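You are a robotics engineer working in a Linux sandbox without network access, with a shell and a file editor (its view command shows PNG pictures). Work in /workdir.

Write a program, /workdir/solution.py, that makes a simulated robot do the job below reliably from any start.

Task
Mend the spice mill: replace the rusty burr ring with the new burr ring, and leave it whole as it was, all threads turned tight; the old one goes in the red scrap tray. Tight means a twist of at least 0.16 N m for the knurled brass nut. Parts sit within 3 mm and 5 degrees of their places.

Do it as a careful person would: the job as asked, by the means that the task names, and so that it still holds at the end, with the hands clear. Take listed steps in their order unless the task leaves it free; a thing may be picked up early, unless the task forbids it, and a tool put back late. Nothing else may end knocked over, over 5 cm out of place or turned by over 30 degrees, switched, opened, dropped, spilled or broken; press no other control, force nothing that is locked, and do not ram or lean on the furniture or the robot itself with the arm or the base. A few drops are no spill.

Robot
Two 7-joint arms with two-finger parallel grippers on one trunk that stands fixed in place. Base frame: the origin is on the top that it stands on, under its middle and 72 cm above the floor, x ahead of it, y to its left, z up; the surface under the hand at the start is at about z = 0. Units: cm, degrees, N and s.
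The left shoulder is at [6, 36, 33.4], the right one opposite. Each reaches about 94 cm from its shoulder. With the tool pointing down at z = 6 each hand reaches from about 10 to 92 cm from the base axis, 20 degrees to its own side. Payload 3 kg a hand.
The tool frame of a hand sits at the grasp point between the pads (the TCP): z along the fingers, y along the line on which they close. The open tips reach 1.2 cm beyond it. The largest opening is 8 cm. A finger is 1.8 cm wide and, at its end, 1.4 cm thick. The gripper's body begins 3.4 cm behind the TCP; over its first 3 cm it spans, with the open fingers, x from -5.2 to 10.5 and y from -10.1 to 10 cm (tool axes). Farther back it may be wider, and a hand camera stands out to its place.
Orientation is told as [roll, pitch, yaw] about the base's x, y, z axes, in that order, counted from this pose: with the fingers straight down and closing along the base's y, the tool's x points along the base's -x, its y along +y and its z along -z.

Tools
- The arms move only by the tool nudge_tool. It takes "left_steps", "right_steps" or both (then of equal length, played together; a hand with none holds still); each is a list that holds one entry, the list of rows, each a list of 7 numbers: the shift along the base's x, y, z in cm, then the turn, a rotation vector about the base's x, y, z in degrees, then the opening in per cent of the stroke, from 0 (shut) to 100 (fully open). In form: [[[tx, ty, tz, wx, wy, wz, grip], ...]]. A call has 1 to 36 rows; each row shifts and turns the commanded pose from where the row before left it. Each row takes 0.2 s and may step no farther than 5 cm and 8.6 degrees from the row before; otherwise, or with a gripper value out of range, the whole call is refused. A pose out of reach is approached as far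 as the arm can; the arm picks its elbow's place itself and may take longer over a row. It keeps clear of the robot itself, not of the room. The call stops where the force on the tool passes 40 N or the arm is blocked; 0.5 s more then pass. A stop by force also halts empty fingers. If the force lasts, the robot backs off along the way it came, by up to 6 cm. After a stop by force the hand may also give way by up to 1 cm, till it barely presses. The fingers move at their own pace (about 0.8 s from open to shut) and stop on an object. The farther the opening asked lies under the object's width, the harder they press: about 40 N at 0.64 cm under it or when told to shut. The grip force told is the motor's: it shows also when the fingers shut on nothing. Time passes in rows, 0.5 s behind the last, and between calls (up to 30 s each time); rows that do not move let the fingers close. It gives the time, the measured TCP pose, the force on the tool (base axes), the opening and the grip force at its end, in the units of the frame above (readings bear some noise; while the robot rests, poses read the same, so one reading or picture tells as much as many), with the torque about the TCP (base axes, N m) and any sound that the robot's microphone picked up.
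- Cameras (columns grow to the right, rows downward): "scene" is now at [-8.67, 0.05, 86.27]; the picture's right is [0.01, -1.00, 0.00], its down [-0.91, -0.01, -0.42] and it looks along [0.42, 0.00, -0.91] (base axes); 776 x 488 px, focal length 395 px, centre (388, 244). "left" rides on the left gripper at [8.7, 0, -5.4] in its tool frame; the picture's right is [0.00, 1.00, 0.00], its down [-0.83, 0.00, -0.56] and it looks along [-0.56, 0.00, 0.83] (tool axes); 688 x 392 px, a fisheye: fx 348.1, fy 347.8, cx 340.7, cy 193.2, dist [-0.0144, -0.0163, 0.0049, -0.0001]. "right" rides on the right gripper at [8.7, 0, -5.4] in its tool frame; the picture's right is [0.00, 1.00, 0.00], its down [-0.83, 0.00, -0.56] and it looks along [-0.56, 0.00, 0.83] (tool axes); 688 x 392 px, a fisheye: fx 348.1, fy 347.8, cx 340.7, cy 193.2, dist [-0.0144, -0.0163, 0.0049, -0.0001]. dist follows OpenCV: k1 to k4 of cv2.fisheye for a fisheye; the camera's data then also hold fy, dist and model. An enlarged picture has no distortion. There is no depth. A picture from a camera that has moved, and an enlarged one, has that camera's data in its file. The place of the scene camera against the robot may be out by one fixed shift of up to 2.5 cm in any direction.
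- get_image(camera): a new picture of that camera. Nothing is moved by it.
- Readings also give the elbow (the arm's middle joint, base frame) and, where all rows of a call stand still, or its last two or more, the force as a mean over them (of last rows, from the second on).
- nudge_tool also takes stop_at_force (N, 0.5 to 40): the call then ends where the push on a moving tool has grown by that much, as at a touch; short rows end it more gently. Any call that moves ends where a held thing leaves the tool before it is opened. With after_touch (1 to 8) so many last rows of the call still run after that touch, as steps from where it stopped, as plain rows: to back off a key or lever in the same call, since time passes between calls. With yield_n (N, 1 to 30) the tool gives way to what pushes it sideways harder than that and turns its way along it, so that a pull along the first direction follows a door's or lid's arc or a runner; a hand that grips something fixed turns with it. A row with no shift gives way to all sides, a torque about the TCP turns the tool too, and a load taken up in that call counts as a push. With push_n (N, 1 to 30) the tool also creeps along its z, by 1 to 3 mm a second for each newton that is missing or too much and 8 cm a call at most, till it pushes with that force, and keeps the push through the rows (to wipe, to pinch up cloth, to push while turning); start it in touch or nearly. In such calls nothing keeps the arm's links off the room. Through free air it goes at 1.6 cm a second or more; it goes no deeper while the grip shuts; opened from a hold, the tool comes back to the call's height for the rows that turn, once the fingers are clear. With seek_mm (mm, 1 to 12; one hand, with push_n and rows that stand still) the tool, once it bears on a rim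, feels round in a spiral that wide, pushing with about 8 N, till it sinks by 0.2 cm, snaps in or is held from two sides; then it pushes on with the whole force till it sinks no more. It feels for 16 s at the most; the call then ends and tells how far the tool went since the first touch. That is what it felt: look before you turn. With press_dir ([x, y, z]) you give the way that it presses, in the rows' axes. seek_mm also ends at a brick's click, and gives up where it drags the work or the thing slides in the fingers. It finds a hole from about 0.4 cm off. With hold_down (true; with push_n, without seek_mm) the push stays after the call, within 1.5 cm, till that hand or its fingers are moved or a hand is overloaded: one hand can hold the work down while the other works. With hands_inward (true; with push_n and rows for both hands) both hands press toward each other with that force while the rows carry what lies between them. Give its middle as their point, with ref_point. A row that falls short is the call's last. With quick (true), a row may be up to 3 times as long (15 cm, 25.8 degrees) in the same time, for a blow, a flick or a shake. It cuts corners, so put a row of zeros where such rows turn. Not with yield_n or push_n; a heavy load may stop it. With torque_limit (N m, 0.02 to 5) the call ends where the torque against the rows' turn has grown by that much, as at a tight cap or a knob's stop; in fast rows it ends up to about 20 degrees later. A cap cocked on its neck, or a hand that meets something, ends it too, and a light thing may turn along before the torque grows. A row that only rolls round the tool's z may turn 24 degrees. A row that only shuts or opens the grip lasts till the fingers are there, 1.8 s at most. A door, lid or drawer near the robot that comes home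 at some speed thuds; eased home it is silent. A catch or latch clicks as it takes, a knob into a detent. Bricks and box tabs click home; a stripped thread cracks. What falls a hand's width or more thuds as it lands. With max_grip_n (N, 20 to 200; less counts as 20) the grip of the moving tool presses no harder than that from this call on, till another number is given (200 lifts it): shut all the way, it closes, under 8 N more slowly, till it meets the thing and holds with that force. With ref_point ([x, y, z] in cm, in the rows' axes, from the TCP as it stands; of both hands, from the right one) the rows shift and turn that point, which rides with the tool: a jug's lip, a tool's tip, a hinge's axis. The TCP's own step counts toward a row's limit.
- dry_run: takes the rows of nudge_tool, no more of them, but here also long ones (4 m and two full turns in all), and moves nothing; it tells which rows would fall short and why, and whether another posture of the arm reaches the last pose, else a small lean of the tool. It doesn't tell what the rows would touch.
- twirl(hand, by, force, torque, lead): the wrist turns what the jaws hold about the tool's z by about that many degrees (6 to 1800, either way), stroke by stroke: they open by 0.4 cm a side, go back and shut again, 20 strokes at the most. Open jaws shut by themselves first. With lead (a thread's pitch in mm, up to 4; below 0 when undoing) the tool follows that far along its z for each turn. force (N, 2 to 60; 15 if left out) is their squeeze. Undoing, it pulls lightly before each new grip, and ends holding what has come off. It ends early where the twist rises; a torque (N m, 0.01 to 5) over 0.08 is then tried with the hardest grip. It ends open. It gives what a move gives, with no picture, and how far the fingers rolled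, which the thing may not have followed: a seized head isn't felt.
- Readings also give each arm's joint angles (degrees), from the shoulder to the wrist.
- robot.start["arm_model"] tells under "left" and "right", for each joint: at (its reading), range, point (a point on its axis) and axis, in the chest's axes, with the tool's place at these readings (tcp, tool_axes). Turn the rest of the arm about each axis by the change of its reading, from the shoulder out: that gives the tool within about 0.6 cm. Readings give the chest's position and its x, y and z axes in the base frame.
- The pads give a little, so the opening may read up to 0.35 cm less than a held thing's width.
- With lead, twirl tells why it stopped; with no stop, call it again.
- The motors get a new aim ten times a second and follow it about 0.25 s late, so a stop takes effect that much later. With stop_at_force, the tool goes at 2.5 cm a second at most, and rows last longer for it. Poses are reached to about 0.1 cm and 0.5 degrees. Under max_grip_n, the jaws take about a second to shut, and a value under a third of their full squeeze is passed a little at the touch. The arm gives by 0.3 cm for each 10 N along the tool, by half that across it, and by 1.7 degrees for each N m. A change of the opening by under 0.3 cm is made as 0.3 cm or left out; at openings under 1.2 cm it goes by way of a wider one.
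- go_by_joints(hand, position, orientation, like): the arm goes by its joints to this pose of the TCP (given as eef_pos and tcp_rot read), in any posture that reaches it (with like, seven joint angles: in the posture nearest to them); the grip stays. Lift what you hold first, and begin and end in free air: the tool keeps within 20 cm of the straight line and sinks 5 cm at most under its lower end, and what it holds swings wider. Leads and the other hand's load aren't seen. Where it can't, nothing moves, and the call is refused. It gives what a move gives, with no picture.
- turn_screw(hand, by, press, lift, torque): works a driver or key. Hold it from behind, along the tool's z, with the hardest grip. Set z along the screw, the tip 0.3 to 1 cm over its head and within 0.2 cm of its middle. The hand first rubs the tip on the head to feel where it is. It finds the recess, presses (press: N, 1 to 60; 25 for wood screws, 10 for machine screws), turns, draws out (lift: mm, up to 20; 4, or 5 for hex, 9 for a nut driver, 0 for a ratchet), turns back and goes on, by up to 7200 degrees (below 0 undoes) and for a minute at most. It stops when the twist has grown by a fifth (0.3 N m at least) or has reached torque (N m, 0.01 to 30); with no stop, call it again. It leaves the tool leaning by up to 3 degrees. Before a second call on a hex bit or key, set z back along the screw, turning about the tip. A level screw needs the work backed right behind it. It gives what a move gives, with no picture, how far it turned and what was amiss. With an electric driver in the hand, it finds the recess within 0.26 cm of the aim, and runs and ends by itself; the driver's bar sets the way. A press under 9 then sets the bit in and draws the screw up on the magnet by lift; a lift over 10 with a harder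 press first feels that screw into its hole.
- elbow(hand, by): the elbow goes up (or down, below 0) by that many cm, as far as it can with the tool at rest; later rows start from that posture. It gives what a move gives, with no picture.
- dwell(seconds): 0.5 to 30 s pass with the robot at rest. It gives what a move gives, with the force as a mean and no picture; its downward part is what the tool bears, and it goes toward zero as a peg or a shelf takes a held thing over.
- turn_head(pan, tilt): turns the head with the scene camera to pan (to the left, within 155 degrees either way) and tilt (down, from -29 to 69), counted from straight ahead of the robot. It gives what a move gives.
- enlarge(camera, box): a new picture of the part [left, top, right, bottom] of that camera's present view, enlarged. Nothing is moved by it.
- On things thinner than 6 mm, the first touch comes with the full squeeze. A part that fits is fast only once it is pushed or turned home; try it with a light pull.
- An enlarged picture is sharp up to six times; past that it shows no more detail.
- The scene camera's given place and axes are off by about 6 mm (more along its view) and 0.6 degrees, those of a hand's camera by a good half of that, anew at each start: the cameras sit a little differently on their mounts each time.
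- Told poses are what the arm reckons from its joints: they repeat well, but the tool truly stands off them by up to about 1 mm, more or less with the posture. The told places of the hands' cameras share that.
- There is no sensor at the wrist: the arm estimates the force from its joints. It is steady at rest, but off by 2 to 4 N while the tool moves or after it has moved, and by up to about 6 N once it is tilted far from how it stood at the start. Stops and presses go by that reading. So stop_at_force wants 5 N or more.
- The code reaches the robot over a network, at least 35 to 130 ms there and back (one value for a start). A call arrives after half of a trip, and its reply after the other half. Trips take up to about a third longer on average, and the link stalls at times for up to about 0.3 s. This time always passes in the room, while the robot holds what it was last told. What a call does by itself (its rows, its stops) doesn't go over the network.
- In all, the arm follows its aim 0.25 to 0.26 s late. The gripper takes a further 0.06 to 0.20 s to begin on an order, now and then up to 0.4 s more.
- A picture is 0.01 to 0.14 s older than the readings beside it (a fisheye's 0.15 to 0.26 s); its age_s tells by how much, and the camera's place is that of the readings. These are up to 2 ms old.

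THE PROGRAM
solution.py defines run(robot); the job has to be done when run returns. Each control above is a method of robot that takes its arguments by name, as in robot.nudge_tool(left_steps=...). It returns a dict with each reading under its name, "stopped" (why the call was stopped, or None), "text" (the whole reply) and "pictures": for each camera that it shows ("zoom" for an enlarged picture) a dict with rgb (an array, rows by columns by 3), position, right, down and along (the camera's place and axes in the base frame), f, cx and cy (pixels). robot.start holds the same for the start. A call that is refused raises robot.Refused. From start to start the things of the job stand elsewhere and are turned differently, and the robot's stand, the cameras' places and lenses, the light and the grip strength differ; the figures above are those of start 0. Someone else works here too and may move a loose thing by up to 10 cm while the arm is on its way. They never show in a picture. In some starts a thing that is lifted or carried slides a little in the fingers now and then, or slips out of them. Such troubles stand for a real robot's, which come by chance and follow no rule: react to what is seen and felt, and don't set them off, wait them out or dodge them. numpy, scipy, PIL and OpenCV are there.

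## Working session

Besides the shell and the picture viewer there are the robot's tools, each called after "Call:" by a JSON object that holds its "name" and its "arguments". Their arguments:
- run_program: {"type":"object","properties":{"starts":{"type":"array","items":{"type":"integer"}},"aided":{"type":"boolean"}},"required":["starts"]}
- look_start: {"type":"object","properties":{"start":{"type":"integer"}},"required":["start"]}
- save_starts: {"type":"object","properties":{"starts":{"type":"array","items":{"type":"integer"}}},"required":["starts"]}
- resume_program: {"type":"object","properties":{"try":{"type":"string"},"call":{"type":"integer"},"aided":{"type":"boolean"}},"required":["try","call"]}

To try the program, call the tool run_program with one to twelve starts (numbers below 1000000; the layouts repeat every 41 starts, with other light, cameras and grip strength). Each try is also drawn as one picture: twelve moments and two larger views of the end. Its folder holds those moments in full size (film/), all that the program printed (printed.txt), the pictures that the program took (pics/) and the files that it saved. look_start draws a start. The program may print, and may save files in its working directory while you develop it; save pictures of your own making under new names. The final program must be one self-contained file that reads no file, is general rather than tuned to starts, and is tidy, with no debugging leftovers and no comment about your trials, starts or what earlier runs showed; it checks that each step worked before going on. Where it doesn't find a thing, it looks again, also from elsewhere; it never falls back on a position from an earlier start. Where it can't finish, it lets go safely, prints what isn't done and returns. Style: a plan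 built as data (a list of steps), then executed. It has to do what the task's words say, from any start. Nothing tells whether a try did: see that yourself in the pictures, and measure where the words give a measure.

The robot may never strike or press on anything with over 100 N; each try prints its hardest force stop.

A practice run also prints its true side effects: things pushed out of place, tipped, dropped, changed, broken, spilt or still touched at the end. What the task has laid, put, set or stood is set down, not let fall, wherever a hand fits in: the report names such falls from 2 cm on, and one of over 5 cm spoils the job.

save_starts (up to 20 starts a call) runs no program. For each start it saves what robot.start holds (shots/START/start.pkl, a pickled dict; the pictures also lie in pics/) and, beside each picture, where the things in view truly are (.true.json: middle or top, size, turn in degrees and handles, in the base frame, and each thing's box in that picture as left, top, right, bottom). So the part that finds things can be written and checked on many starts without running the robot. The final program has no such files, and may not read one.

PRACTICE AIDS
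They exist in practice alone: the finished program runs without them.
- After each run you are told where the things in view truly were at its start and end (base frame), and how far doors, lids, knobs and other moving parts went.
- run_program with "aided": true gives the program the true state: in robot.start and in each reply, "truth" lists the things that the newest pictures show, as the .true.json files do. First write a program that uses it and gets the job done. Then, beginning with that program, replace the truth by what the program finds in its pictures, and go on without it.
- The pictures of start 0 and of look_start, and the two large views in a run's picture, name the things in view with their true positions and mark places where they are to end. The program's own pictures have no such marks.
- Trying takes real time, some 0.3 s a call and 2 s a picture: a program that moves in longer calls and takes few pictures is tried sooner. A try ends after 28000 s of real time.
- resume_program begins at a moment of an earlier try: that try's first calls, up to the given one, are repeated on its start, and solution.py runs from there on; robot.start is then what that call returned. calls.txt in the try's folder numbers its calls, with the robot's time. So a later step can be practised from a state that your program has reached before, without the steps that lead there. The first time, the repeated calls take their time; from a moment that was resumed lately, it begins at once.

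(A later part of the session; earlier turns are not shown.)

```bash
cd /workdir && ls && cat src/p0.py src/p1.py
```

```text
body.py
dev.py
lib.py
m0.pkl
mont.py
mounts.pkl
pics
rect.py
runs
shots
solution.py
src
start0
t1.py
t10.py
t11.py
t12.py
t13.py
t14.py
t15.py
t2.py
t3.py
t4.py
t5.py
t6.py
t7.py
t8.py
t9.py
tab.py
tri.py
"""Mend the spice mill: take it apart, swap the burr ring and put it together again.

Lengths are in cm, angles in degrees, forces in N, all in the robot's base frame.
"""
from dataclasses import dataclass, field, replace

import cv2
import numpy as np
from scipy.ndimage import gaussian_filter
from scipy.spatial.transform import Rotation

UP = np.array([0.0, 0.0, 1.0])
TOOL_DOWN = np.diag([-1.0, 1.0, -1.0])


class Setback(Exception):
    """A step has not worked; it may be tried again."""


class DeadEnd(Exception):
    """The job cannot go on."""


# ------------------------------------------------------------------ geometry

def turn(vector):
    """The rotation matrix of a rotation vector in degrees."""
    return Rotation.from_rotvec(vector, degrees=True).as_matrix()


def spin(angle):
    """A turn about the vertical."""
    return turn(UP * angle)


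def tool_axes(yaw, tilt=0.0):
    """The axes of a hand that is turned by yaw and leans by tilt, camera uppermost."""
    return spin(yaw) @ turn([0.0, tilt, 0.0]) @ TOOL_DOWN


def wrap(angle, period=360.0):
    return (angle + period / 2) % period - period / 2


def circle(radius, z=0.0, count=36):
    angle = np.arange(count) * 2 * np.pi / count
    return np.column_stack([radius * np.cos(angle), radius * np.sin(angle), np.full(count, z)])


def lattice(*axes):
    """All combinations of the given coordinates, one to a row."""
    return np.stack(np.meshgrid(*axes, indexing="ij"), -1).reshape(-1, len(axes))


@dataclass
class Pose:
    place: np.ndarray
    axes: np.ndarray = field(default_factory=lambda: np.eye(3))

    @staticmethod
    def upright(x, y, z=0.0, yaw=0.0):
        return Pose(np.array([x, y, z], float), spin(yaw))

    def __matmul__(self, other):
        return Pose(self.apply(other.place), self.axes @ other.axes)

    def inverse(self):
        return Pose(-self.place @ self.axes, self.axes.T)

    def apply(self, points):
        return points @ self.axes.T + self.place

    def local(self, points):
        return (points - self.place) @ self.axes

    def shifted(self, by):
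        return Pose(self.place + by, self.axes)

    def raised(self, by):
        return self.shifted(UP * by)

    @property
    def yaw(self):
        """Where the y axis points, counted from the base's y."""
        return np.degrees(np.arctan2(-self.axes[0, 1], self.axes[1, 1]))

    @property
    def lean(self):
        return np.degrees(np.arccos(np.clip(self.axes[2, 2], -1, 1)))


# -------------------------------------------------------------------- shapes

@dataclass
class Shape:
    """A turned part with its origin on its axis, at its foot."""
    rims: list = field(default_factory=list)     # round edges: (radius, z)
    sides: list = field(default_factory=list)    # cylinders seen in outline: (radius, z0, z1)
    lines: list = field(default_factory=list)    # straight edges, which tell its yaw: (a, b)
    tubes: list = field(default_factory=list)    # its bulk: (inner radius, outer radius, z0, z1)
    boxes: list = field(default_factory=list)    # more bulk: (low corner, high corner)

    def topped(self, other, z):
        """This shape with another one standing on it at that height."""
        return Shape(self.rims + [(r, at + z) for r, at in other.rims],
                     self.sides + [(r, z0 + z, z1 + z) for r, z0, z1 in other.sides],
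                     self.lines + [np.add(line, UP * z) for line in other.lines],
                     self.tubes + [(r0, r1, z0 + z, z1 + z) for r0, r1, z0, z1 in other.tubes],
                     self.boxes + [np.add(box, UP * z) for box in other.boxes])

    def round(self):
        """Only what looks the same however the shape is turned."""
        return replace(self, lines=[], boxes=[])

    def straight(self):
        return replace(self, rims=[], sides=[])

    def edges(self, eye):
        """Points on the edges and their directions, for an eye at that place."""
        points, ways, segments = [], [], list(self.lines)
        for radius, z in self.rims:
            rim = circle(radius, z, int(30 + 14 * radius))
            points.append(rim)
            ways.append(np.cross(UP, rim) / radius)
        distance, bearing = np.hypot(*eye[:2]), np.arctan2(eye[1], eye[0])
        for radius, z0, z1 in self.sides:
            for side in (-1, 1) if distance > 1.5 * radius else ():
                angle = bearing + side * np.arccos(radius / distance)
                x, y = radius * np.cos(angle), radius * np.sin(angle)
                segments.append(((x, y, z0), (x, y, z1)))
        for a, b in np.array(segments, float):
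            length = np.linalg.norm(b - a)
            share = np.linspace(0.12, 0.88, int(5 + 3 * length))[:, None]
            points.append(a + share * (b - a))
            ways.append(np.tile((b - a) / length, (len(share), 1)))
        return np.vstack(points), np.vstack(ways)

    def hides(self, points, eye, skin=0.04):
        """Which of the points this shape hides from the eye."""
        ray = eye - points
        ray[np.abs(ray) < 1e-9] = 1e-9
        hidden = np.zeros(len(points), bool)
        nearest = -(points[:, :2] * ray[:, :2]).sum(1) / (ray[:, :2] ** 2).sum(1)

        def radius(t):
            return np.hypot(*(points[:, :2] + t[:, None] * ray[:, :2]).T)

        for inner, outer, z0, z1 in self.tubes:
            t = np.clip((np.array([[z0 + skin], [z1 - skin]]) - points[:, 2]) / ray[:, 2], 0, 1)
            t0, t1 = t.min(0), t.max(0)
            hidden |= ((t1 > t0) & (radius(np.clip(nearest, t0, t1)) < outer - skin)
                       & (np.maximum(radius(t0), radius(t1)) > inner + skin))
        for low, high in np.array(self.boxes, float):
            t = (np.array([[low + skin], [high - skin]]) - points) / ray
            hidden |= np.maximum(t.min(0).max(1), 0) < np.minimum(t.max(0).min(1), 1)
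        return hidden


def both_sides(lines):
    """These lines and their mirror images across the part's x axis."""
    return lines + [tuple((x, -y, z) for x, y, z in line) for line in lines]


def both_ends(lines):
    """These lines and their mirror images across the part's y axis."""
    return lines + [tuple((-x, y, z) for x, y, z in line) for line in lines]


def square(half, z):
    return (both_ends([((half, -half, z), (half, half, z))])
            + both_sides([((-half, half, z), (half, half, z))]))


MILL = Shape(
    rims=[(6.0, 1.1), (3.9, 8.9), (3.8, 9.0), (2.47, 10.0), (2.17, 10.0)],
    sides=[(0.55, 11.5, 14.7)],
    lines=(both_sides(both_ends([((0.37, 2.14, 10.0), (0.37, 2.44, 10.0)), ((0.37, 2.44, 9.0), (0.37, 2.44, 10.0))]))
           + both_sides([((3.7, 0.91, 5.48), (5.3, 0.91, 4.28))]) + square(0.45, 15.98)),
    tubes=[(0, 6.0, 0, 1.1), (0, 3.4, 0, 8.3), (0, 3.9, 8.3, 9.0), (2.17, 2.47, 9.0, 10.0),
           (0, 0.55, 9.0, 14.8), (0, 0.45, 14.8, 16.1), (0, 0.3, 16.1, 17.3)])
RING = Shape(
    rims=[(2.1, 2.25), (1.66, 2.25), (2.1, 0.0), (1.2, 0.0)],
    sides=[(2.1, 0.1, 2.2)],
    lines=both_sides(both_ends([((0.3, 2.1, 0.9), (0.3, 2.45, 0.9)), ((0.3, 2.45, 0.1), (0.3, 2.45, 0.9))])
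                     + [((-0.3, 2.45, 0.9), (0.3, 2.45, 0.9))]),
    tubes=[(1.65, 2.1, 0, 2.25), (1.42, 2.1, 0, 1.1)],
    boxes=[((-0.3, 2.0, 0.1), (0.3, 2.45, 0.9)), ((-0.3, -2.45, 0.1), (0.3, -2.0, 0.9))])
HOPPER = Shape(
    rims=[(2.56, 5.28), (2.85, 5.3), (2.95, 5.08)],
    sides=[(2.88, 0.5, 4.7)],
    tubes=[(2.565, 2.87, 0, 5.3), (1.7, 2.6, 2.4, 2.6)])
CRANK = Shape(
    rims=[(1.3, 1.35), (1.3, 0.0)],
    sides=[(1.3, 0.1, 1.3)],
    lines=square(0.48, 1.4) + both_sides([((1.5, 0.62, 0.42), (6.5, 0.62, 0.42))]),
    tubes=[(0.55, 1.3, 0, 1.4)],
    boxes=[((1.0, -0.62, 0.1), (8.3, 0.62, 0.42)), ((6.6, -1.0, 0.5), (8.6, 1.0, 3.8))])
NUT = Shape(
    rims=[(1.335, 1.48), (1.39, 0.41)],
    sides=[(1.37, 0.45, 1.45)],
    tubes=[(0, 0.9, 0, 1.7), (0, 1.35, 0.4, 1.5)])


def fingers(gap):
    """The two fingers in the tool's frame."""
    y = gap / 2
    return Shape(
        lines=both_sides([((1, y + 0.805, -0.65), (1, y + 0.805, 0.81)), ((1, y + 1.28, -0.65), (1, y + 1.28, 0.81)),
                          ((1, y, 0.81), (1, y + 0.8, 0.81)), ((-1, y, -0.58), (-1, y + 0.68, -0.58)),
                          ((1, y + 0.68, -0.65), (-1, y + 0.68, -0.58)), ((1, y + 1.4, -0.68), (1, y + 2.15, -1.9))]),
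        boxes=[((-1, y - 0.03, -0.58), (1, y + 1.28, 0.85)), ((-1, -y - 1.28, -0.58), (1, 0.03 - y, 0.85))])
```

```bash
cd /workdir && cat src/p2.py
```

```text
# -------------------------------------------------------------------- vision

class View:
    """A picture with its camera, which sits at `mount` on the tool that carries it."""

    EDGE = 0.035    # the slope of log brightness, per pixel, that counts as a clear edge

    def __init__(self, shot, tool=Pose(np.zeros(3)), mount=None):
        told = Pose(np.array(shot["position"], float),
                    np.column_stack([shot[key] for key in ("right", "down", "along")]))
        self.shot, self.tool, self.mount = shot, tool, mount or tool.inverse() @ told
        self.rgb = np.ascontiguousarray(shot["rgb"], np.uint8)
        self.size = np.array(self.rgb.shape[1::-1])
        self.tone = cv2.GaussianBlur(np.log(self.rgb.astype(np.float32) + 30), (0, 0), 1.0)

    @property
    def eye(self):
        return self.tool.apply(self.mount.place)

    def project(self, points, mount=None):
        x, y, z = np.moveaxis((self.tool @ (mount or self.mount)).local(points), -1, 0)
        scale = 1 / np.maximum(z, 1e-3)
        if self.shot.get("model") == "fisheye":
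            radius = np.hypot(x, y) + 1e-9
            angle = np.minimum(np.arctan2(radius, z), 1.4)
            scale = angle * np.polyval([*self.shot["dist"][::-1], 1], angle ** 2) / radius
        return np.stack([self.shot["cx"] + self.shot["f"] * scale * x,
                         self.shot["cy"] + self.shot.get("fy", self.shot["f"]) * scale * y], -1)

    def shows(self, pixels, border=3):
        return ((pixels >= border) & (pixels < self.size - 1 - border)).all(-1)

    def pixels_per_cm(self, point):
        return self.shot["f"] / np.linalg.norm(point - self.eye)

    def pick(self, picture, pixels):
        """The values of a picture of this view's size at the nearest pixels."""
        column, row = np.moveaxis(np.clip(np.rint(pixels), 0, self.size - 1).astype(int), -1, 0)
        return picture[row, column]

    def outline(self, shape, pose, others=()):
        """The shape's edge points in sight: in its own frame, as pixels, and their normals."""
        eye = self.eye
        points, ways = shape.edges(pose.local(eye))
        world = pose.apply(points)
        pixels = self.project(world)
        along = self.project(world + 0.01 * ways @ pose.axes.T) - pixels
        length = np.linalg.norm(along, axis=1)
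        seen = self.shows(pixels) & (length > 0.002 * self.pixels_per_cm(pose.place))
        for blocker, where in [(shape, pose), *others]:
            seen &= ~blocker.hides(where.local(world), where.local(eye))
        return points[seen], pixels[seen], along[seen, ::-1] * [1, -1] / length[seen, None]

    def edges_near(self, pixels, normals, reach):
        """For each pixel: how far along its normal the likeliest edge lies, and how clear it is."""
        steps = np.arange(-int(reach) - 3, int(reach) + 4)
        profile = 0
        for aside in (-2, 0, 2):
            at = (pixels + aside * normals[:, ::-1] * [1, -1])[:, None] + steps[:, None] * normals[:, None]
            profile = profile + cv2.remap(self.tone, at.astype(np.float32), None, cv2.INTER_LINEAR,
                                          borderMode=cv2.BORDER_REPLICATE) / 3
        slope = np.sqrt(((profile[:, 2:] - profile[:, :-2]) ** 2).mean(2)) / 2
        before, here, after = slope[:, :-2], slope[:, 1:-1], slope[:, 2:]
        clear = np.tanh(here / self.EDGE) ** 2 * (here >= before) * (here > after)
        best = np.arange(len(pixels)), np.argmax(clear * np.exp(-2 * (steps[2:-2] / reach) ** 2), 1)
        bend = np.minimum(before[best] - 2 * here[best] + after[best], -1e-6)
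        offset = steps[2:-2][best[1]] + np.clip((before[best] - after[best]) / (2 * bend), -0.5, 0.5)
        return offset, clear[best]

    def edge_maps(self, slack):
        """For eight directions: how clear an edge lies within `slack` pixels of each pixel."""
        gx, gy = (cv2.Sobel(self.tone, cv2.CV_32F, *order, scale=1 / 8) for order in ((1, 0), (0, 1)))
        xx, xy, yy = (cv2.GaussianBlur(t.mean(2), (0, 0), 1.0) for t in (gx * gx, gx * gy, gy * gy))
        spread = np.ones((2 * int(slack) + 1,) * 2, np.uint8)
        maps = []
        for angle in np.arange(8) * np.pi / 8:
            c, s = np.cos(angle), np.sin(angle)
            across = np.maximum(c * c * xx + 2 * c * s * xy + s * s * yy, 0)
            sharp = np.sqrt(across) - 2 * np.sqrt(np.maximum(xx + yy - across, 0))
            maps.append(cv2.dilate(np.tanh(np.maximum(sharp, 0) / self.EDGE).astype(np.float32), spread))
        return np.stack(maps, -1)


def direction_bins(normals):
    return np.rint(np.arctan2(normals[:, 1], normals[:, 0]) * 8 / np.pi).astype(int) % 8


def match(view, shape, pose, others=()):
    """The share of the shape's edges that the picture bears out."""
    _, pixels, normals = view.outline(shape, pose, others)
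    if len(pixels) < 8:
        return 0.0
    slack = max(1.2, 0.04 * view.pixels_per_cm(pose.place))
    offset, clear = view.edges_near(pixels, normals, 2 * slack)
    return float(np.mean(clear * np.exp(-0.5 * (offset / slack) ** 2)))


def search(view, shape, pose, radius, others=(), rise=0.0, count=3):
    """The likeliest poses of a shape that is shifted level by up to `radius`, upright by `rise`."""
    step = max(0.08, radius / 60)
    maps = view.edge_maps(max(1, 0.6 * step * view.pixels_per_cm(pose.place)))
    points, _, normals = view.outline(shape, pose, others)
    if len(points) < 20:
        return []
    keep = np.linspace(0, len(points) - 1, min(len(points), 120)).astype(int)
    span = np.arange(-radius, radius + step / 2, step)
    shifts = lattice(span, span, np.arange(-rise, rise + step / 2, step))
    score = np.zeros(len(shifts))
    for point, direction in zip(pose.apply(points[keep]), direction_bins(normals[keep])):
        pixels = view.project(point + shifts)
        score += view.pick(maps[..., direction], pixels) * view.shows(pixels)
    score = gaussian_filter(score.reshape(len(span), len(span), -1), 0.7).ravel()
    found = []
    for _ in range(count):
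        shift = shifts[np.argmax(score)]
        found.append(pose.shifted(shift))
        score[np.linalg.norm(shifts - shift, axis=1) < 4 * step] = -1
    return found


def search_yaw(view, shape, pose, span, others=()):
    """The pose, turned about its axis by up to `span`, that suits the straight edges best."""
    poses = [Pose(pose.place, pose.axes @ spin(by)) for by in np.arange(-span, span + 1, 2.0)]
    maps = view.edge_maps(max(1, 0.04 * view.pixels_per_cm(pose.place)))
    scores = []
    for turned in poses:
        _, pixels, normals = view.outline(shape.straight(), turned, others)
        bins = direction_bins(normals)
        scores.append(view.pick(maps, pixels)[np.arange(len(bins)), bins].sum() / (len(bins) + 10))
    return poses[int(np.argmax(np.convolve(scores, [1, 2, 1], "same")))]


def fit(views, shape, pose, doubt, others=(), mount_doubt=(0,) * 6, reach=0.2):
    """Draws a shape onto the edges of the pictures and returns its pose and the camera's mount.

    `doubt` tells how far the given pose may be out in x, y, z and in its turns about them,
    `mount_doubt` the same for the camera; what has no doubt stays as it is.
    """
    doubts = np.array([*doubt, *mount_doubt], float)
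    free = np.flatnonzero(doubts)
    first_mount = views[0].mount
    pivot = pose.apply(UP * (shape.rims[0][1] if shape.rims else 0))

    def unpack(values):
        change = np.zeros(12)
        change[free] = values * doubts[free]
        rotation = turn(change[3:6])
        place = pivot + change[:3] + rotation @ (pose.place - pivot)
        return Pose(place, rotation @ pose.axes), first_mount @ Pose(change[6:9], turn(change[9:]))

    def misses(values):
        moved, mount = unpack(values)
        return np.concatenate([((view.project(moved.apply(points), mount) - goals) * normals).sum(1)
                               for view, points, goals, normals in pairs])

    values = np.zeros(len(free))
    for window in np.geomspace(reach, 0.06, 7):
        moved, mount = unpack(values)
        pairs, weights, widths = [], [], []
        for view in views:
            view.mount = mount
            points, pixels, normals = view.outline(shape, moved, others)
            if len(points) < 20:
                continue
            scale = view.pixels_per_cm(pivot)
            width = max(2.5, window * scale)
            offset, clear = view.edges_near(pixels, normals, width)
            pairs.append((view, points, pixels + offset[:, None] * normals, normals))
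            weights.append(clear * 30 / len(points) / max(0.4, 0.015 * scale) ** 2)
            widths.append(np.full(len(points), 0.4 * width))
        if not pairs:
            break
        weights, widths = np.concatenate(weights), np.concatenate(widths)
        for _ in range(3):
            miss = misses(values)
            slopes = np.column_stack([(misses(values + 0.01 * unit) - miss) / 0.01 for unit in np.eye(len(free))])
            weighted = slopes.T * (weights / (1 + (miss / widths) ** 2) ** 2)
            values = values - np.linalg.solve(weighted @ slopes + np.eye(len(free)), weighted @ miss + values)
    return unpack(values)


def mount_from_fingers(view, gap):
    """Where a hand's camera sits, as told by the fingers in its picture."""
    shape, results = fingers(gap), []
    for seen in search(view, shape, view.tool, 1.2, rise=1.2):
        seen, _ = fit([view], shape, seen, (0.3, 0.3, 0.3, 0, 0, 0), reach=0.12)
        results.append((match(view, shape, seen), seen))
    quality, seen = max(results, key=lambda result: result[0])
    return seen.inverse() @ view.tool @ view.mount if quality > 0.4 else view.mount


def locate(view, shape, guess, radius, others=(), yaw_span=0):
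    """The pose of an upright shape near the guess, and how well the picture bears it out."""
    best = 0.0, guess
    for pose in search(view, shape.round(), guess, radius, others):
        pose, _ = fit([view], shape.round(), pose, (0.3, 0.3, 0.1, 0, 0, 0), others, reach=0.25)
        best = max(best, (match(view, shape.round(), pose, others), pose), key=lambda result: result[0])
    quality, pose = best
    if yaw_span and quality:
        pose = search_yaw(view, shape, pose, yaw_span, others)
        pose, _ = fit([view], shape, pose, (0.2, 0.2, 0.1, 0, 0, 3), others, reach=0.12)
    return pose, quality


# ------------------------------------------------- the table, seen from above

CELL = 0.5
MAP_X, MAP_Y = np.arange(-50, 120, CELL), np.arange(-125, 115, CELL)
MAP = lattice(MAP_X, MAP_Y, [0.0]).reshape(len(MAP_X), len(MAP_Y), 3)
UNSEEN, OTHER, WOOD, GREEN, RED = range(5)
TRAY_HALF, TRAY_HEIGHT, TRAY_FLOOR = np.array([5.5, 6.5]), 2.5, 0.4
LEAFLET_HALF, LEAFLET_HEIGHT = np.array([21.0, 9.65]), 26.5


def colours(view):
    """Sorts the pixels by colour, judged against the table's wood in the same picture."""
    red, green, blue = np.moveaxis(view.tone, -1, 0)
    warmth, redness = red - blue, red - green
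    likely = (warmth > 0.3) & (warmth < 1.1) & (redness > 0.05) & (redness < 0.5 * warmth)
    if likely.mean() < 0.02:
        return np.full(red.shape, OTHER)
    warmth, redness = warmth - np.median(warmth[likely]), redness - np.median(redness[likely])
    return np.select([(warmth > -0.26) & (warmth < 0.35) & (np.abs(redness) < 0.17),
                      (redness < -0.33) & (green > blue - 0.03), redness > 0.65], [WOOD, GREEN, RED], OTHER)


class Overhead:
    """The colours of one picture, laid out on level maps."""

    def __init__(self, view):
        self.view, self.colours, self.levels = view, colours(view), {}

    def at(self, z):
        if z not in self.levels:
            pixels = self.view.project(MAP + UP * z)
            self.levels[z] = np.where(self.view.shows(pixels), self.view.pick(self.colours, pixels), UNSEEN)
        return self.levels[z]


def share(layer, points):
    """For each cell of a map: its mean over the points, counted from that cell."""
    cells = np.rint(points[:, :2] / CELL).astype(int)
    middle = np.abs(cells).max()
    kernel = np.zeros((2 * middle + 1,) * 2, np.float32)
    np.add.at(kernel, tuple((cells + middle).T), 1 / len(cells))
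    return cv2.filter2D(layer.astype(np.float32), -1, kernel, borderType=cv2.BORDER_CONSTANT)


def annulus(inner, outer):
    return np.vstack([circle(radius) for radius in np.linspace(inner, outer, 4)])


def frame(half):
    """Points along a rectangle."""
    run = np.linspace(-1, 1, 15)
    return np.vstack([lattice(run, [-1, 1], [0]), lattice([-1, 1], run, [0])]) * [*half, 0]


def peak(score):
    """The best score of a map and its place."""
    cell = np.unravel_index(np.argmax(score), score.shape)
    return float(score[cell]), MAP[cell]


def bare_table(overheads):
    """The cells in which some picture shows the table's wood."""
    wood = np.any([overhead.at(0) == WOOD for overhead in overheads], 0).astype(np.uint8)
    wood = cv2.morphologyEx(cv2.medianBlur(wood, 3), cv2.MORPH_OPEN, np.ones((5, 5)))
    _, labels, stats, _ = cv2.connectedComponentsWithStats(wood)
    return (wood > 0) & (stats[labels, cv2.CC_STAT_AREA] * CELL ** 2 > 300)


def table_sides(bare):
    """The table's four sides as (outward direction, distance from the origin), nearest first."""
    corners = cv2.boxPoints(cv2.minAreaRect(MAP[bare][:, :2].astype(np.float32)))
    outward = (corners + np.roll(corners, 1, 0)) / 2 - corners.mean(0)
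    outward /= np.linalg.norm(outward, axis=1)[:, None]
    return sorted(((np.array([*way, 0.0]), float(way @ corner)) for way, corner in zip(outward, corners)),
                  key=lambda side: side[0][0])


def spot_leaflet(overheads, bare, inside):
    """The leaflet stands like a tent: no picture shows wood through it, some show wood at its foot."""
    heights = (1.0, 9.0, 17.0, 25.0)
    solid = [~np.any([overhead.at(z) == WOOD for overhead in overheads], 0) for z in heights]
    length, depth = LEAFLET_HALF
    run = np.linspace(0.7 - length, length - 0.7, 30)
    foot = np.vstack([lattice(run, [-depth - 1.2], [0]), lattice([-length - 1.5, length + 1.5], np.linspace(-depth, 0, 8), [0])])
    best = 0.0, None
    for yaw in np.arange(-180, 1, 3.0):
        score = share(bare, foot @ spin(yaw).T)
        for z, layer in zip(heights, solid):
            face = lattice(run, [0.5 - depth * (1 - z / LEAFLET_HEIGHT)], [0])
            score += share(layer & inside, face @ spin(yaw).T) * (0.7 if z == heights[0] else 0.1)
        value, place = peak(score)
        if value > best[0]:
            best = value, Pose(place, spin(yaw))
    return best[1] if best[0] > 1.5 else None


def spot_tray(overhead, near=None):
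    """How well the picture shows the red tray, and where."""
    layer = overhead.at(TRAY_HEIGHT - 1)
    red = (layer == RED).astype(float) - (layer == WOOD)
    allowed = True if near is None else np.linalg.norm(MAP - near, axis=-1) < 14
    best = 0.0, None
    for yaw in np.arange(-90, 90, 5.0):
        within = np.vstack([frame(TRAY_HALF - 0.6), frame(TRAY_HALF / 2)]) @ spin(yaw).T
        score = share(red, within) - 0.7 * share(red, frame(TRAY_HALF + 1.2) @ spin(yaw).T)
        value, place = peak(score * allowed * (share(layer == RED, within) > 0.15) / 1.7)
        if value > best[0]:
            best = value, Pose(place, spin(yaw))
    return best


def spot_mill(overhead, bare):
    """For each cell: how much it looks like the mill's green foot on the wood."""
    return share(overhead.at(1) == GREEN, annulus(4.2, 5.6)) * share(bare, annulus(7.5, 9))


def spot_ring(overhead, inside):
    """For each cell: how much it looks like a grey hoop with a darker middle, on the wood."""
    view, top = overhead.view, 2.2
    likely = inside & (share(overhead.at(top) == WOOD, annulus(3.0, 4.0)) > 0.5)
    middles, hoop, core = MAP[likely] + UP * top, 0, 0
    for way in circle(1, count=12):
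        inner, rim, outer = (view.pick(view.tone, view.project(middles + r * way)) for r in (0.8, 1.85, 3.0))
        core += np.tanh((rim[:, 2] - inner[:, 2]) / 0.15) / 12
        hoop += np.tanh((outer[:, 0] - outer[:, 2] - rim[:, 0] + rim[:, 2]) / 0.15) / 12
    score = np.zeros(likely.shape)
    score[likely] = np.maximum(core, 0) * np.maximum(hoop, 0)
    return score
```

```bash
cd /workdir && cat lib.py; echo ------; cat dev.py; echo -----; cat t15.py
```

```text
import numpy as np, pickle
from scipy.spatial.transform import Rotation as Rot
R0=np.diag([-1.,1.,-1.])
def RPY(r,p,y): return Rot.from_euler('xyz',[r,p,y],degrees=True).as_matrix()@R0
def toRPY(R): return Rot.from_matrix(R@R0).as_euler('xyz',degrees=True)
def Rz(a): return Rot.from_euler('z',a,degrees=True).as_matrix()
class B:
    def __init__(s,robot):
        s.r=robot; s.last=robot.start; s.grip={h:min(100,robot.start[h+'_finger_gap']/8*100) for h in('left','right')}; s.truth=robot.start.get('truth')
    def upd(s,r):
        if 'left_eef_pos' in r: s.last=r
        if r.get('truth'): s.truth=r['truth']
        return r
    def pose(s,h): return np.array(s.last[h+'_eef_pos'],float),RPY(*s.last[h+'_tcp_rot'])
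    def show(s,h,tag=''):
        r=s.last; print(tag,'t',r['time'],h,r[h+'_eef_pos'],r[h+'_tcp_rot'],'F',r[h+'_contact_force'],'M',r[h+'_moment'],'gap',r[h+'_finger_gap'],r[h+'_grasp_force'],'q',r[h+'_joint angles'],'stop',r['stopped'], [ (k,v) for k,v in r.items() if 'sound' in k])
    def rows(s,h,rows,**k):
        return s.upd(s.r.nudge_tool(**{h+'_steps':[[[float(v) for v in x] for x in rows]]},**k))
    def go(s,h,p=None,R=None,grip=None,step=4.,ang=8.,**k):
        p0,R_=s.pose(h)
        p=p0 if p is None else np.array(p,float); R=R_ if R is None else R
        if grip is not None: s.grip[h]=grip
        d=p-p0; w=Rot.from_matrix(R@R_.T).as_rotvec(degrees=True)
        sg=-1 if h=='right' else 1; sy=-36 if h=='right' else 36
        db=np.degrees(np.arctan2(p[1]-sy,p[0]-6)-np.arctan2(p0[1]-sy,p0[0]-6))
        q7=s.last[h+'_joint angles'][6]+sg*(w[2]-db)
        if (q7>119 or q7<-209) and abs(w[2])>20:
            w=w*(1-360/np.linalg.norm(w))
        n=int(max(1,np.ceil(np.linalg.norm(d)/step),np.ceil(np.linalg.norm(w)/ang)))
        rows=[list(d/n)+list(w/n)+[s.grip[h]]]*n
        for i in range(0,n,36):
            r=s.rows(h,rows[i:i+36],**k)
            if r['stopped']: break
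        return r
    def rel(s,h,d,**k): return s.go(h,s.pose(h)[0]+np.array(d,float),**k)
    def jaw(s,h,g,**k):
        s.grip[h]=g; return s.rows(h,[[0]*6+[g]],**k)
    def T(s,n): return [t for t in s.truth if t['name']==n][0]
    def pic(s,c): return s.upd(s.r.get_image(camera=c))['pictures'][c]
    def zoom(s,c,box): return s.upd(s.r.enlarge(camera=c,box=[int(b) for b in box]))['pictures']['zoom']
def proj(c,P):
    d=np.atleast_2d(P)-c['position']; x=d@c['right'];y=d@c['down'];z=d@c['along']
    if c.get('model')=='fisheye':
        r=np.hypot(x,y)+1e-12; th=np.arctan2(r,z); k=c['dist']; t=th*(1+k[0]*th**2+k[1]*th**4+k[2]*th**6+k[3]*th**8)
        return np.c_[c['cx']+c['f']*t*x/r,c['cy']+c['fy']*t*y/r]
    return np.c_[c['cx']+c['f']*x/z,c['cy']+c['f']*y/z]
def zat(b,cam,P,half,c=None):
    if c is None:
        if cam=='scene': c=b.r.start['pictures']['scene'] if 'pictures' in b.r.start and 'scene' in b.r.start['pictures'] else b.pic('scene')
        else:
            p,R=b.pose(cam); c=dict(position=p+R@[8.7,0,-5.4],right=R@[0,1,0],down=R@[-.8257,0,-.564],along=R@[-.564,0,.8257],f=348.1,fy=347.8,cx=340.7,cy=193.2,dist=[-0.0144,-0.0163,0.0049,-0.0001],model='fisheye')
    u=proj(c,np.array(P,float))[0]; W,H=(776,488) if cam=='scene' else (688,392)
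    u=np.clip(u,half,[W-half,H-half])
    return b.zoom(cam,[u[0]-half,u[1]-half,u[0]+half,u[1]+half])
def tilted(az,th):
    "fingers lean towards azimuth az, camera on the upper side"
    return Rz(az+180)@RPY(0,th,0)
def campose(target,R,dist):
    return np.array(target,float)-R@(np.array([8.7,0,-5.4])+dist*np.array([-.564,0,.8257]))
def tr(b,*names):
    print('   truth',[(t['name'][:9],t.get('centre'),t['yaw'],t.get('tilt'),t.get('foot_top_z')) for t in b.truth if any(n in t['name'] for n in names)])
def extra(r):
    print('   ',[l for l in r['text'].split('\n') if not l.startswith(('left_','right_','chest','head pan','time'))])
def fine(b,h,p,R,n=2,**k):
    for i in range(n): r=b.go(h,p,R,**k)
    return r
def over(b,h,P,half,dist=14,yaw=0,lean=0):
    R=Rz(yaw)@RPY(0,lean,0); p=campose(P,R,dist); b.go(h,p,R); return zat(b,h,P,half)
class Kin:
    def __init__(s,start,h):
        m=start['arm_model'][h]; s.at=np.array(m['at']); s.lo,s.hi=np.array(m['range']).T
        s.pt=np.array(m['point'])+np.array(start['chest position']); s.ax=np.array(m['axis']); s.ax/=np.linalg.norm(s.ax,axis=1)[:,None]
        s.tcp=np.array(m['tcp'])+np.array(start['chest position']); s.R=np.array(m['tool_axes']).T
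        s.K=np.array([np.cross(np.eye(3),a) for a in s.ax])
    def fk(s,q):
        q=np.atleast_2d(q); a=np.radians(q-s.at); n=len(q); R=np.tile(np.eye(3),(n,1,1)); t=np.zeros((n,3)); P=[];A=[]
        for i in range(7):
            p=R@s.pt[i]+t; P.append(p); A.append(R@s.ax[i])
            R=R@(np.eye(3)+np.sin(a[:,i])[:,None,None]*s.K[i]+(1-np.cos(a[:,i]))[:,None,None]*(s.K[i]@s.K[i])); t=p-R@s.pt[i]
        return R@s.tcp+t,R@s.R,np.stack(P,1),np.stack(A,1)
    def ik(s,p,R,q,it=60,pull=.0):
        q=np.atleast_2d(np.array(q,float)).copy(); mid=(s.lo+s.hi)/2; half=(s.hi-s.lo)/2
        for k in range(it):
            t,Rq,P,A=s.fk(q); e=np.c_[(p-t)/30,Rot.from_matrix(R@Rq.transpose(0,2,1)).as_rotvec()]
            J=np.concatenate([np.cross(A,t[:,None]-P)/30,A],2).transpose(0,2,1)
            Ji=J.transpose(0,2,1)@np.linalg.inv(J@J.transpose(0,2,1)+1e-3*np.eye(6))
            g=-pull*(k<it-10)*((q-mid)/half)**5
            d=(Ji@(e-(J@g[...,None])[...,0])[...,None])[...,0]+g
            d*=np.minimum(1,.4/(np.abs(d).max(1)+1e-9))[:,None]
            q=np.clip(q+np.degrees(d),s.lo+1,s.hi-1)
        return q,np.linalg.norm(e,axis=1)<2e-3
    def margin(s,q): return np.minimum(q-s.lo,s.hi-q).min(-1)
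def gbj(b,h,p,R,q):
    return b.upd(b.r.go_by_joints(hand=h,position=[float(v) for v in p],orientation=[float(v) for v in toRPY(R)],like=[float(v) for v in q]))
def bestq(k,p,R,near=None):
    rng=np.random.default_rng(0); q0=rng.uniform(k.lo*.5,k.hi*.5,(40,7)); q0[:,3]=120;q0[:,5]=70;q0[:,2]=0
    q,ok=k.ik(np.array(p,float),R,q0,pull=.3); q=q[ok]; el=k.fk(q)[2][:,3,2]
    return q[np.argmax(np.minimum(k.margin(q),25)+el*.5-.05*abs(q[:,2]))]
------
import json,pickle,glob,sys,time
for _f in sorted(glob.glob('/workdir/src/p*.py')): exec(compile(open(_f).read(),_f,'exec'))
def shot(f):
    c={k:np.array(v) if isinstance(v,list) else v for k,v in json.load(open(f[:-4]+'.json')).items()}
    c['rgb']=cv2.imread(f)[...,::-1]; return c
def draw(view,items,others=(),gain=.7,col=((0,255,255),(255,0,255),(0,0,255),(255,255,255)),up=1):
    o=(255*(view.rgb/255.)**gain).astype(np.uint8); o=cv2.resize(o,None,fx=up,fy=up,interpolation=cv2.INTER_CUBIC)
    for i,(s,p) in enumerate(items):
        for u in view.outline(s,p,[x for x in items if x[0] is not s]+list(others))[1]:
            cv2.circle(o,tuple(np.rint(((u+.5)*up-.5)*16).astype(int).tolist()),16,col[i%4],-1,cv2.LINE_AA,4)
    return o
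def save(ims,cols,name='a',w=None):
    if w: ims=[cv2.resize(i,(w,int(i.shape[0]*w/i.shape[1])),interpolation=cv2.INTER_AREA) for i in ims]
    H=max(i.shape[0] for i in ims);W=max(i.shape[1] for i in ims); o=np.zeros((H*((len(ims)+cols-1)//cols),W*cols,3),np.uint8)
    for k,i in enumerate(ims): o[k//cols*H:k//cols*H+i.shape[0],k%cols*W:k%cols*W+i.shape[1]]=i
    cv2.imwrite(f'/workdir/pics/{name}.png',o[...,::-1])
np.set_printoptions(precision=3,suppress=True,linewidth=160)

def RPY(r): return Rotation.from_euler('xyz',r,degrees=True).as_matrix()@TOOL_DOWN
NOM=Pose(np.array([8.7,0,-5.4]),np.column_stack([[0,1,0],[-.8257,0,-.5642],[-.5642,0,.8257]]))
def dm(m,n=NOM): d=n.inverse()@m; return np.r_[d.place,Rotation.from_matrix(d.axes).as_rotvec(degrees=True)]
def toolof(r,h): return Pose(np.array(r[h+'_eef_pos']),RPY(r[h+'_tcp_rot']))
M0=NOM@Pose(np.array([.118,.15,-.168]),turn([.013,-.226,-.243]))
def old(name):
    c=shot(glob.glob('/workdir/runs/%s_start0/pics/%s*.png'%tuple(name.split('/')))[0]); return View(c,View(c).mount@NOM.inverse(),M0)
def planeview(v,P,o,e1,e2,half,n=520,st=.5,gain=.6):
    a=np.linspace(-half,half,n); g=lattice(-a,a); o,e1,e2=map(np.array,(o,e1,e2)); px=v.project(P.apply(o+g[:,1:]*e1+g[:,:1]*e2)).reshape(n,n,2).astype(np.float32)
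    im=(255*(cv2.remap(v.rgb,px,None,cv2.INTER_CUBIC)/255.)**gain).astype(np.uint8); c1,c2=o@e1,o@e2
    for x in np.arange(np.ceil((c1-half)/st)*st,c1+half,st):
        for y in np.arange(np.ceil((c2-half)/st)*st,c2+half,st):
            u=(int((x-c1+half)/2/half*n),int((half-y+c2)/2/half*n)); cv2.circle(im,u,1,(255,0,255),-1); cv2.putText(im,'%.1f'%y,(0,u[1]),0,.4,(0,0,255))
        cv2.putText(im,'%.1f'%x,(u[0]-10,12),0,.4,(0,0,255))
    return im
-----
exec(open('dev.py').read())
def ev(o,inside,N):
    sc=spot_ring(o,inside); near=np.linalg.norm(MAP-N,axis=-1)<3.5; return round(float(sc[near].max()),2),round(float(sc[~near].max()),2)
for f in sorted(glob.glob('runs/017_*/survey.pkl')):
    d=pickle.load(open(f,'rb')); s=int(f.split('start')[1].split('/')[0]); T=d['truth']; t=time.time()
    V=[View(d['pics']['scene'])]+[View(d['pics'][h],toolof(d['last'],h)) for h in ('left','right')]; O=[Overhead(v) for v in V]
    bare=bare_table(O); sides=table_sides(bare); inside=np.all([MAP@w<x+1 for w,x in sides],0)
    print(s,[ev(o,inside,np.r_[T['new burr ring']['centre'][:2],0]) for o in O],round(time.time()-t,1))
out=[]
for s in range(40):
    d=pickle.load(open(f'shots/{s}/start.pkl','rb')); T={t['name']:t for t in json.load(open(f'shots/{s}/pics/000_scene.true.json'))['things']}
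    o=Overhead(View(d['pictures']['scene'])); bare=bare_table([o]); inside=np.all([MAP@w<x+1 for w,x in table_sides(bare)],0)
    out.append((s,ev(o,inside,np.r_[T['new burr ring']['centre'][:2],0]),round(peak(spot_mill(o,bare))[0],2)) if 'new burr ring' in T else s)
print(out)
```

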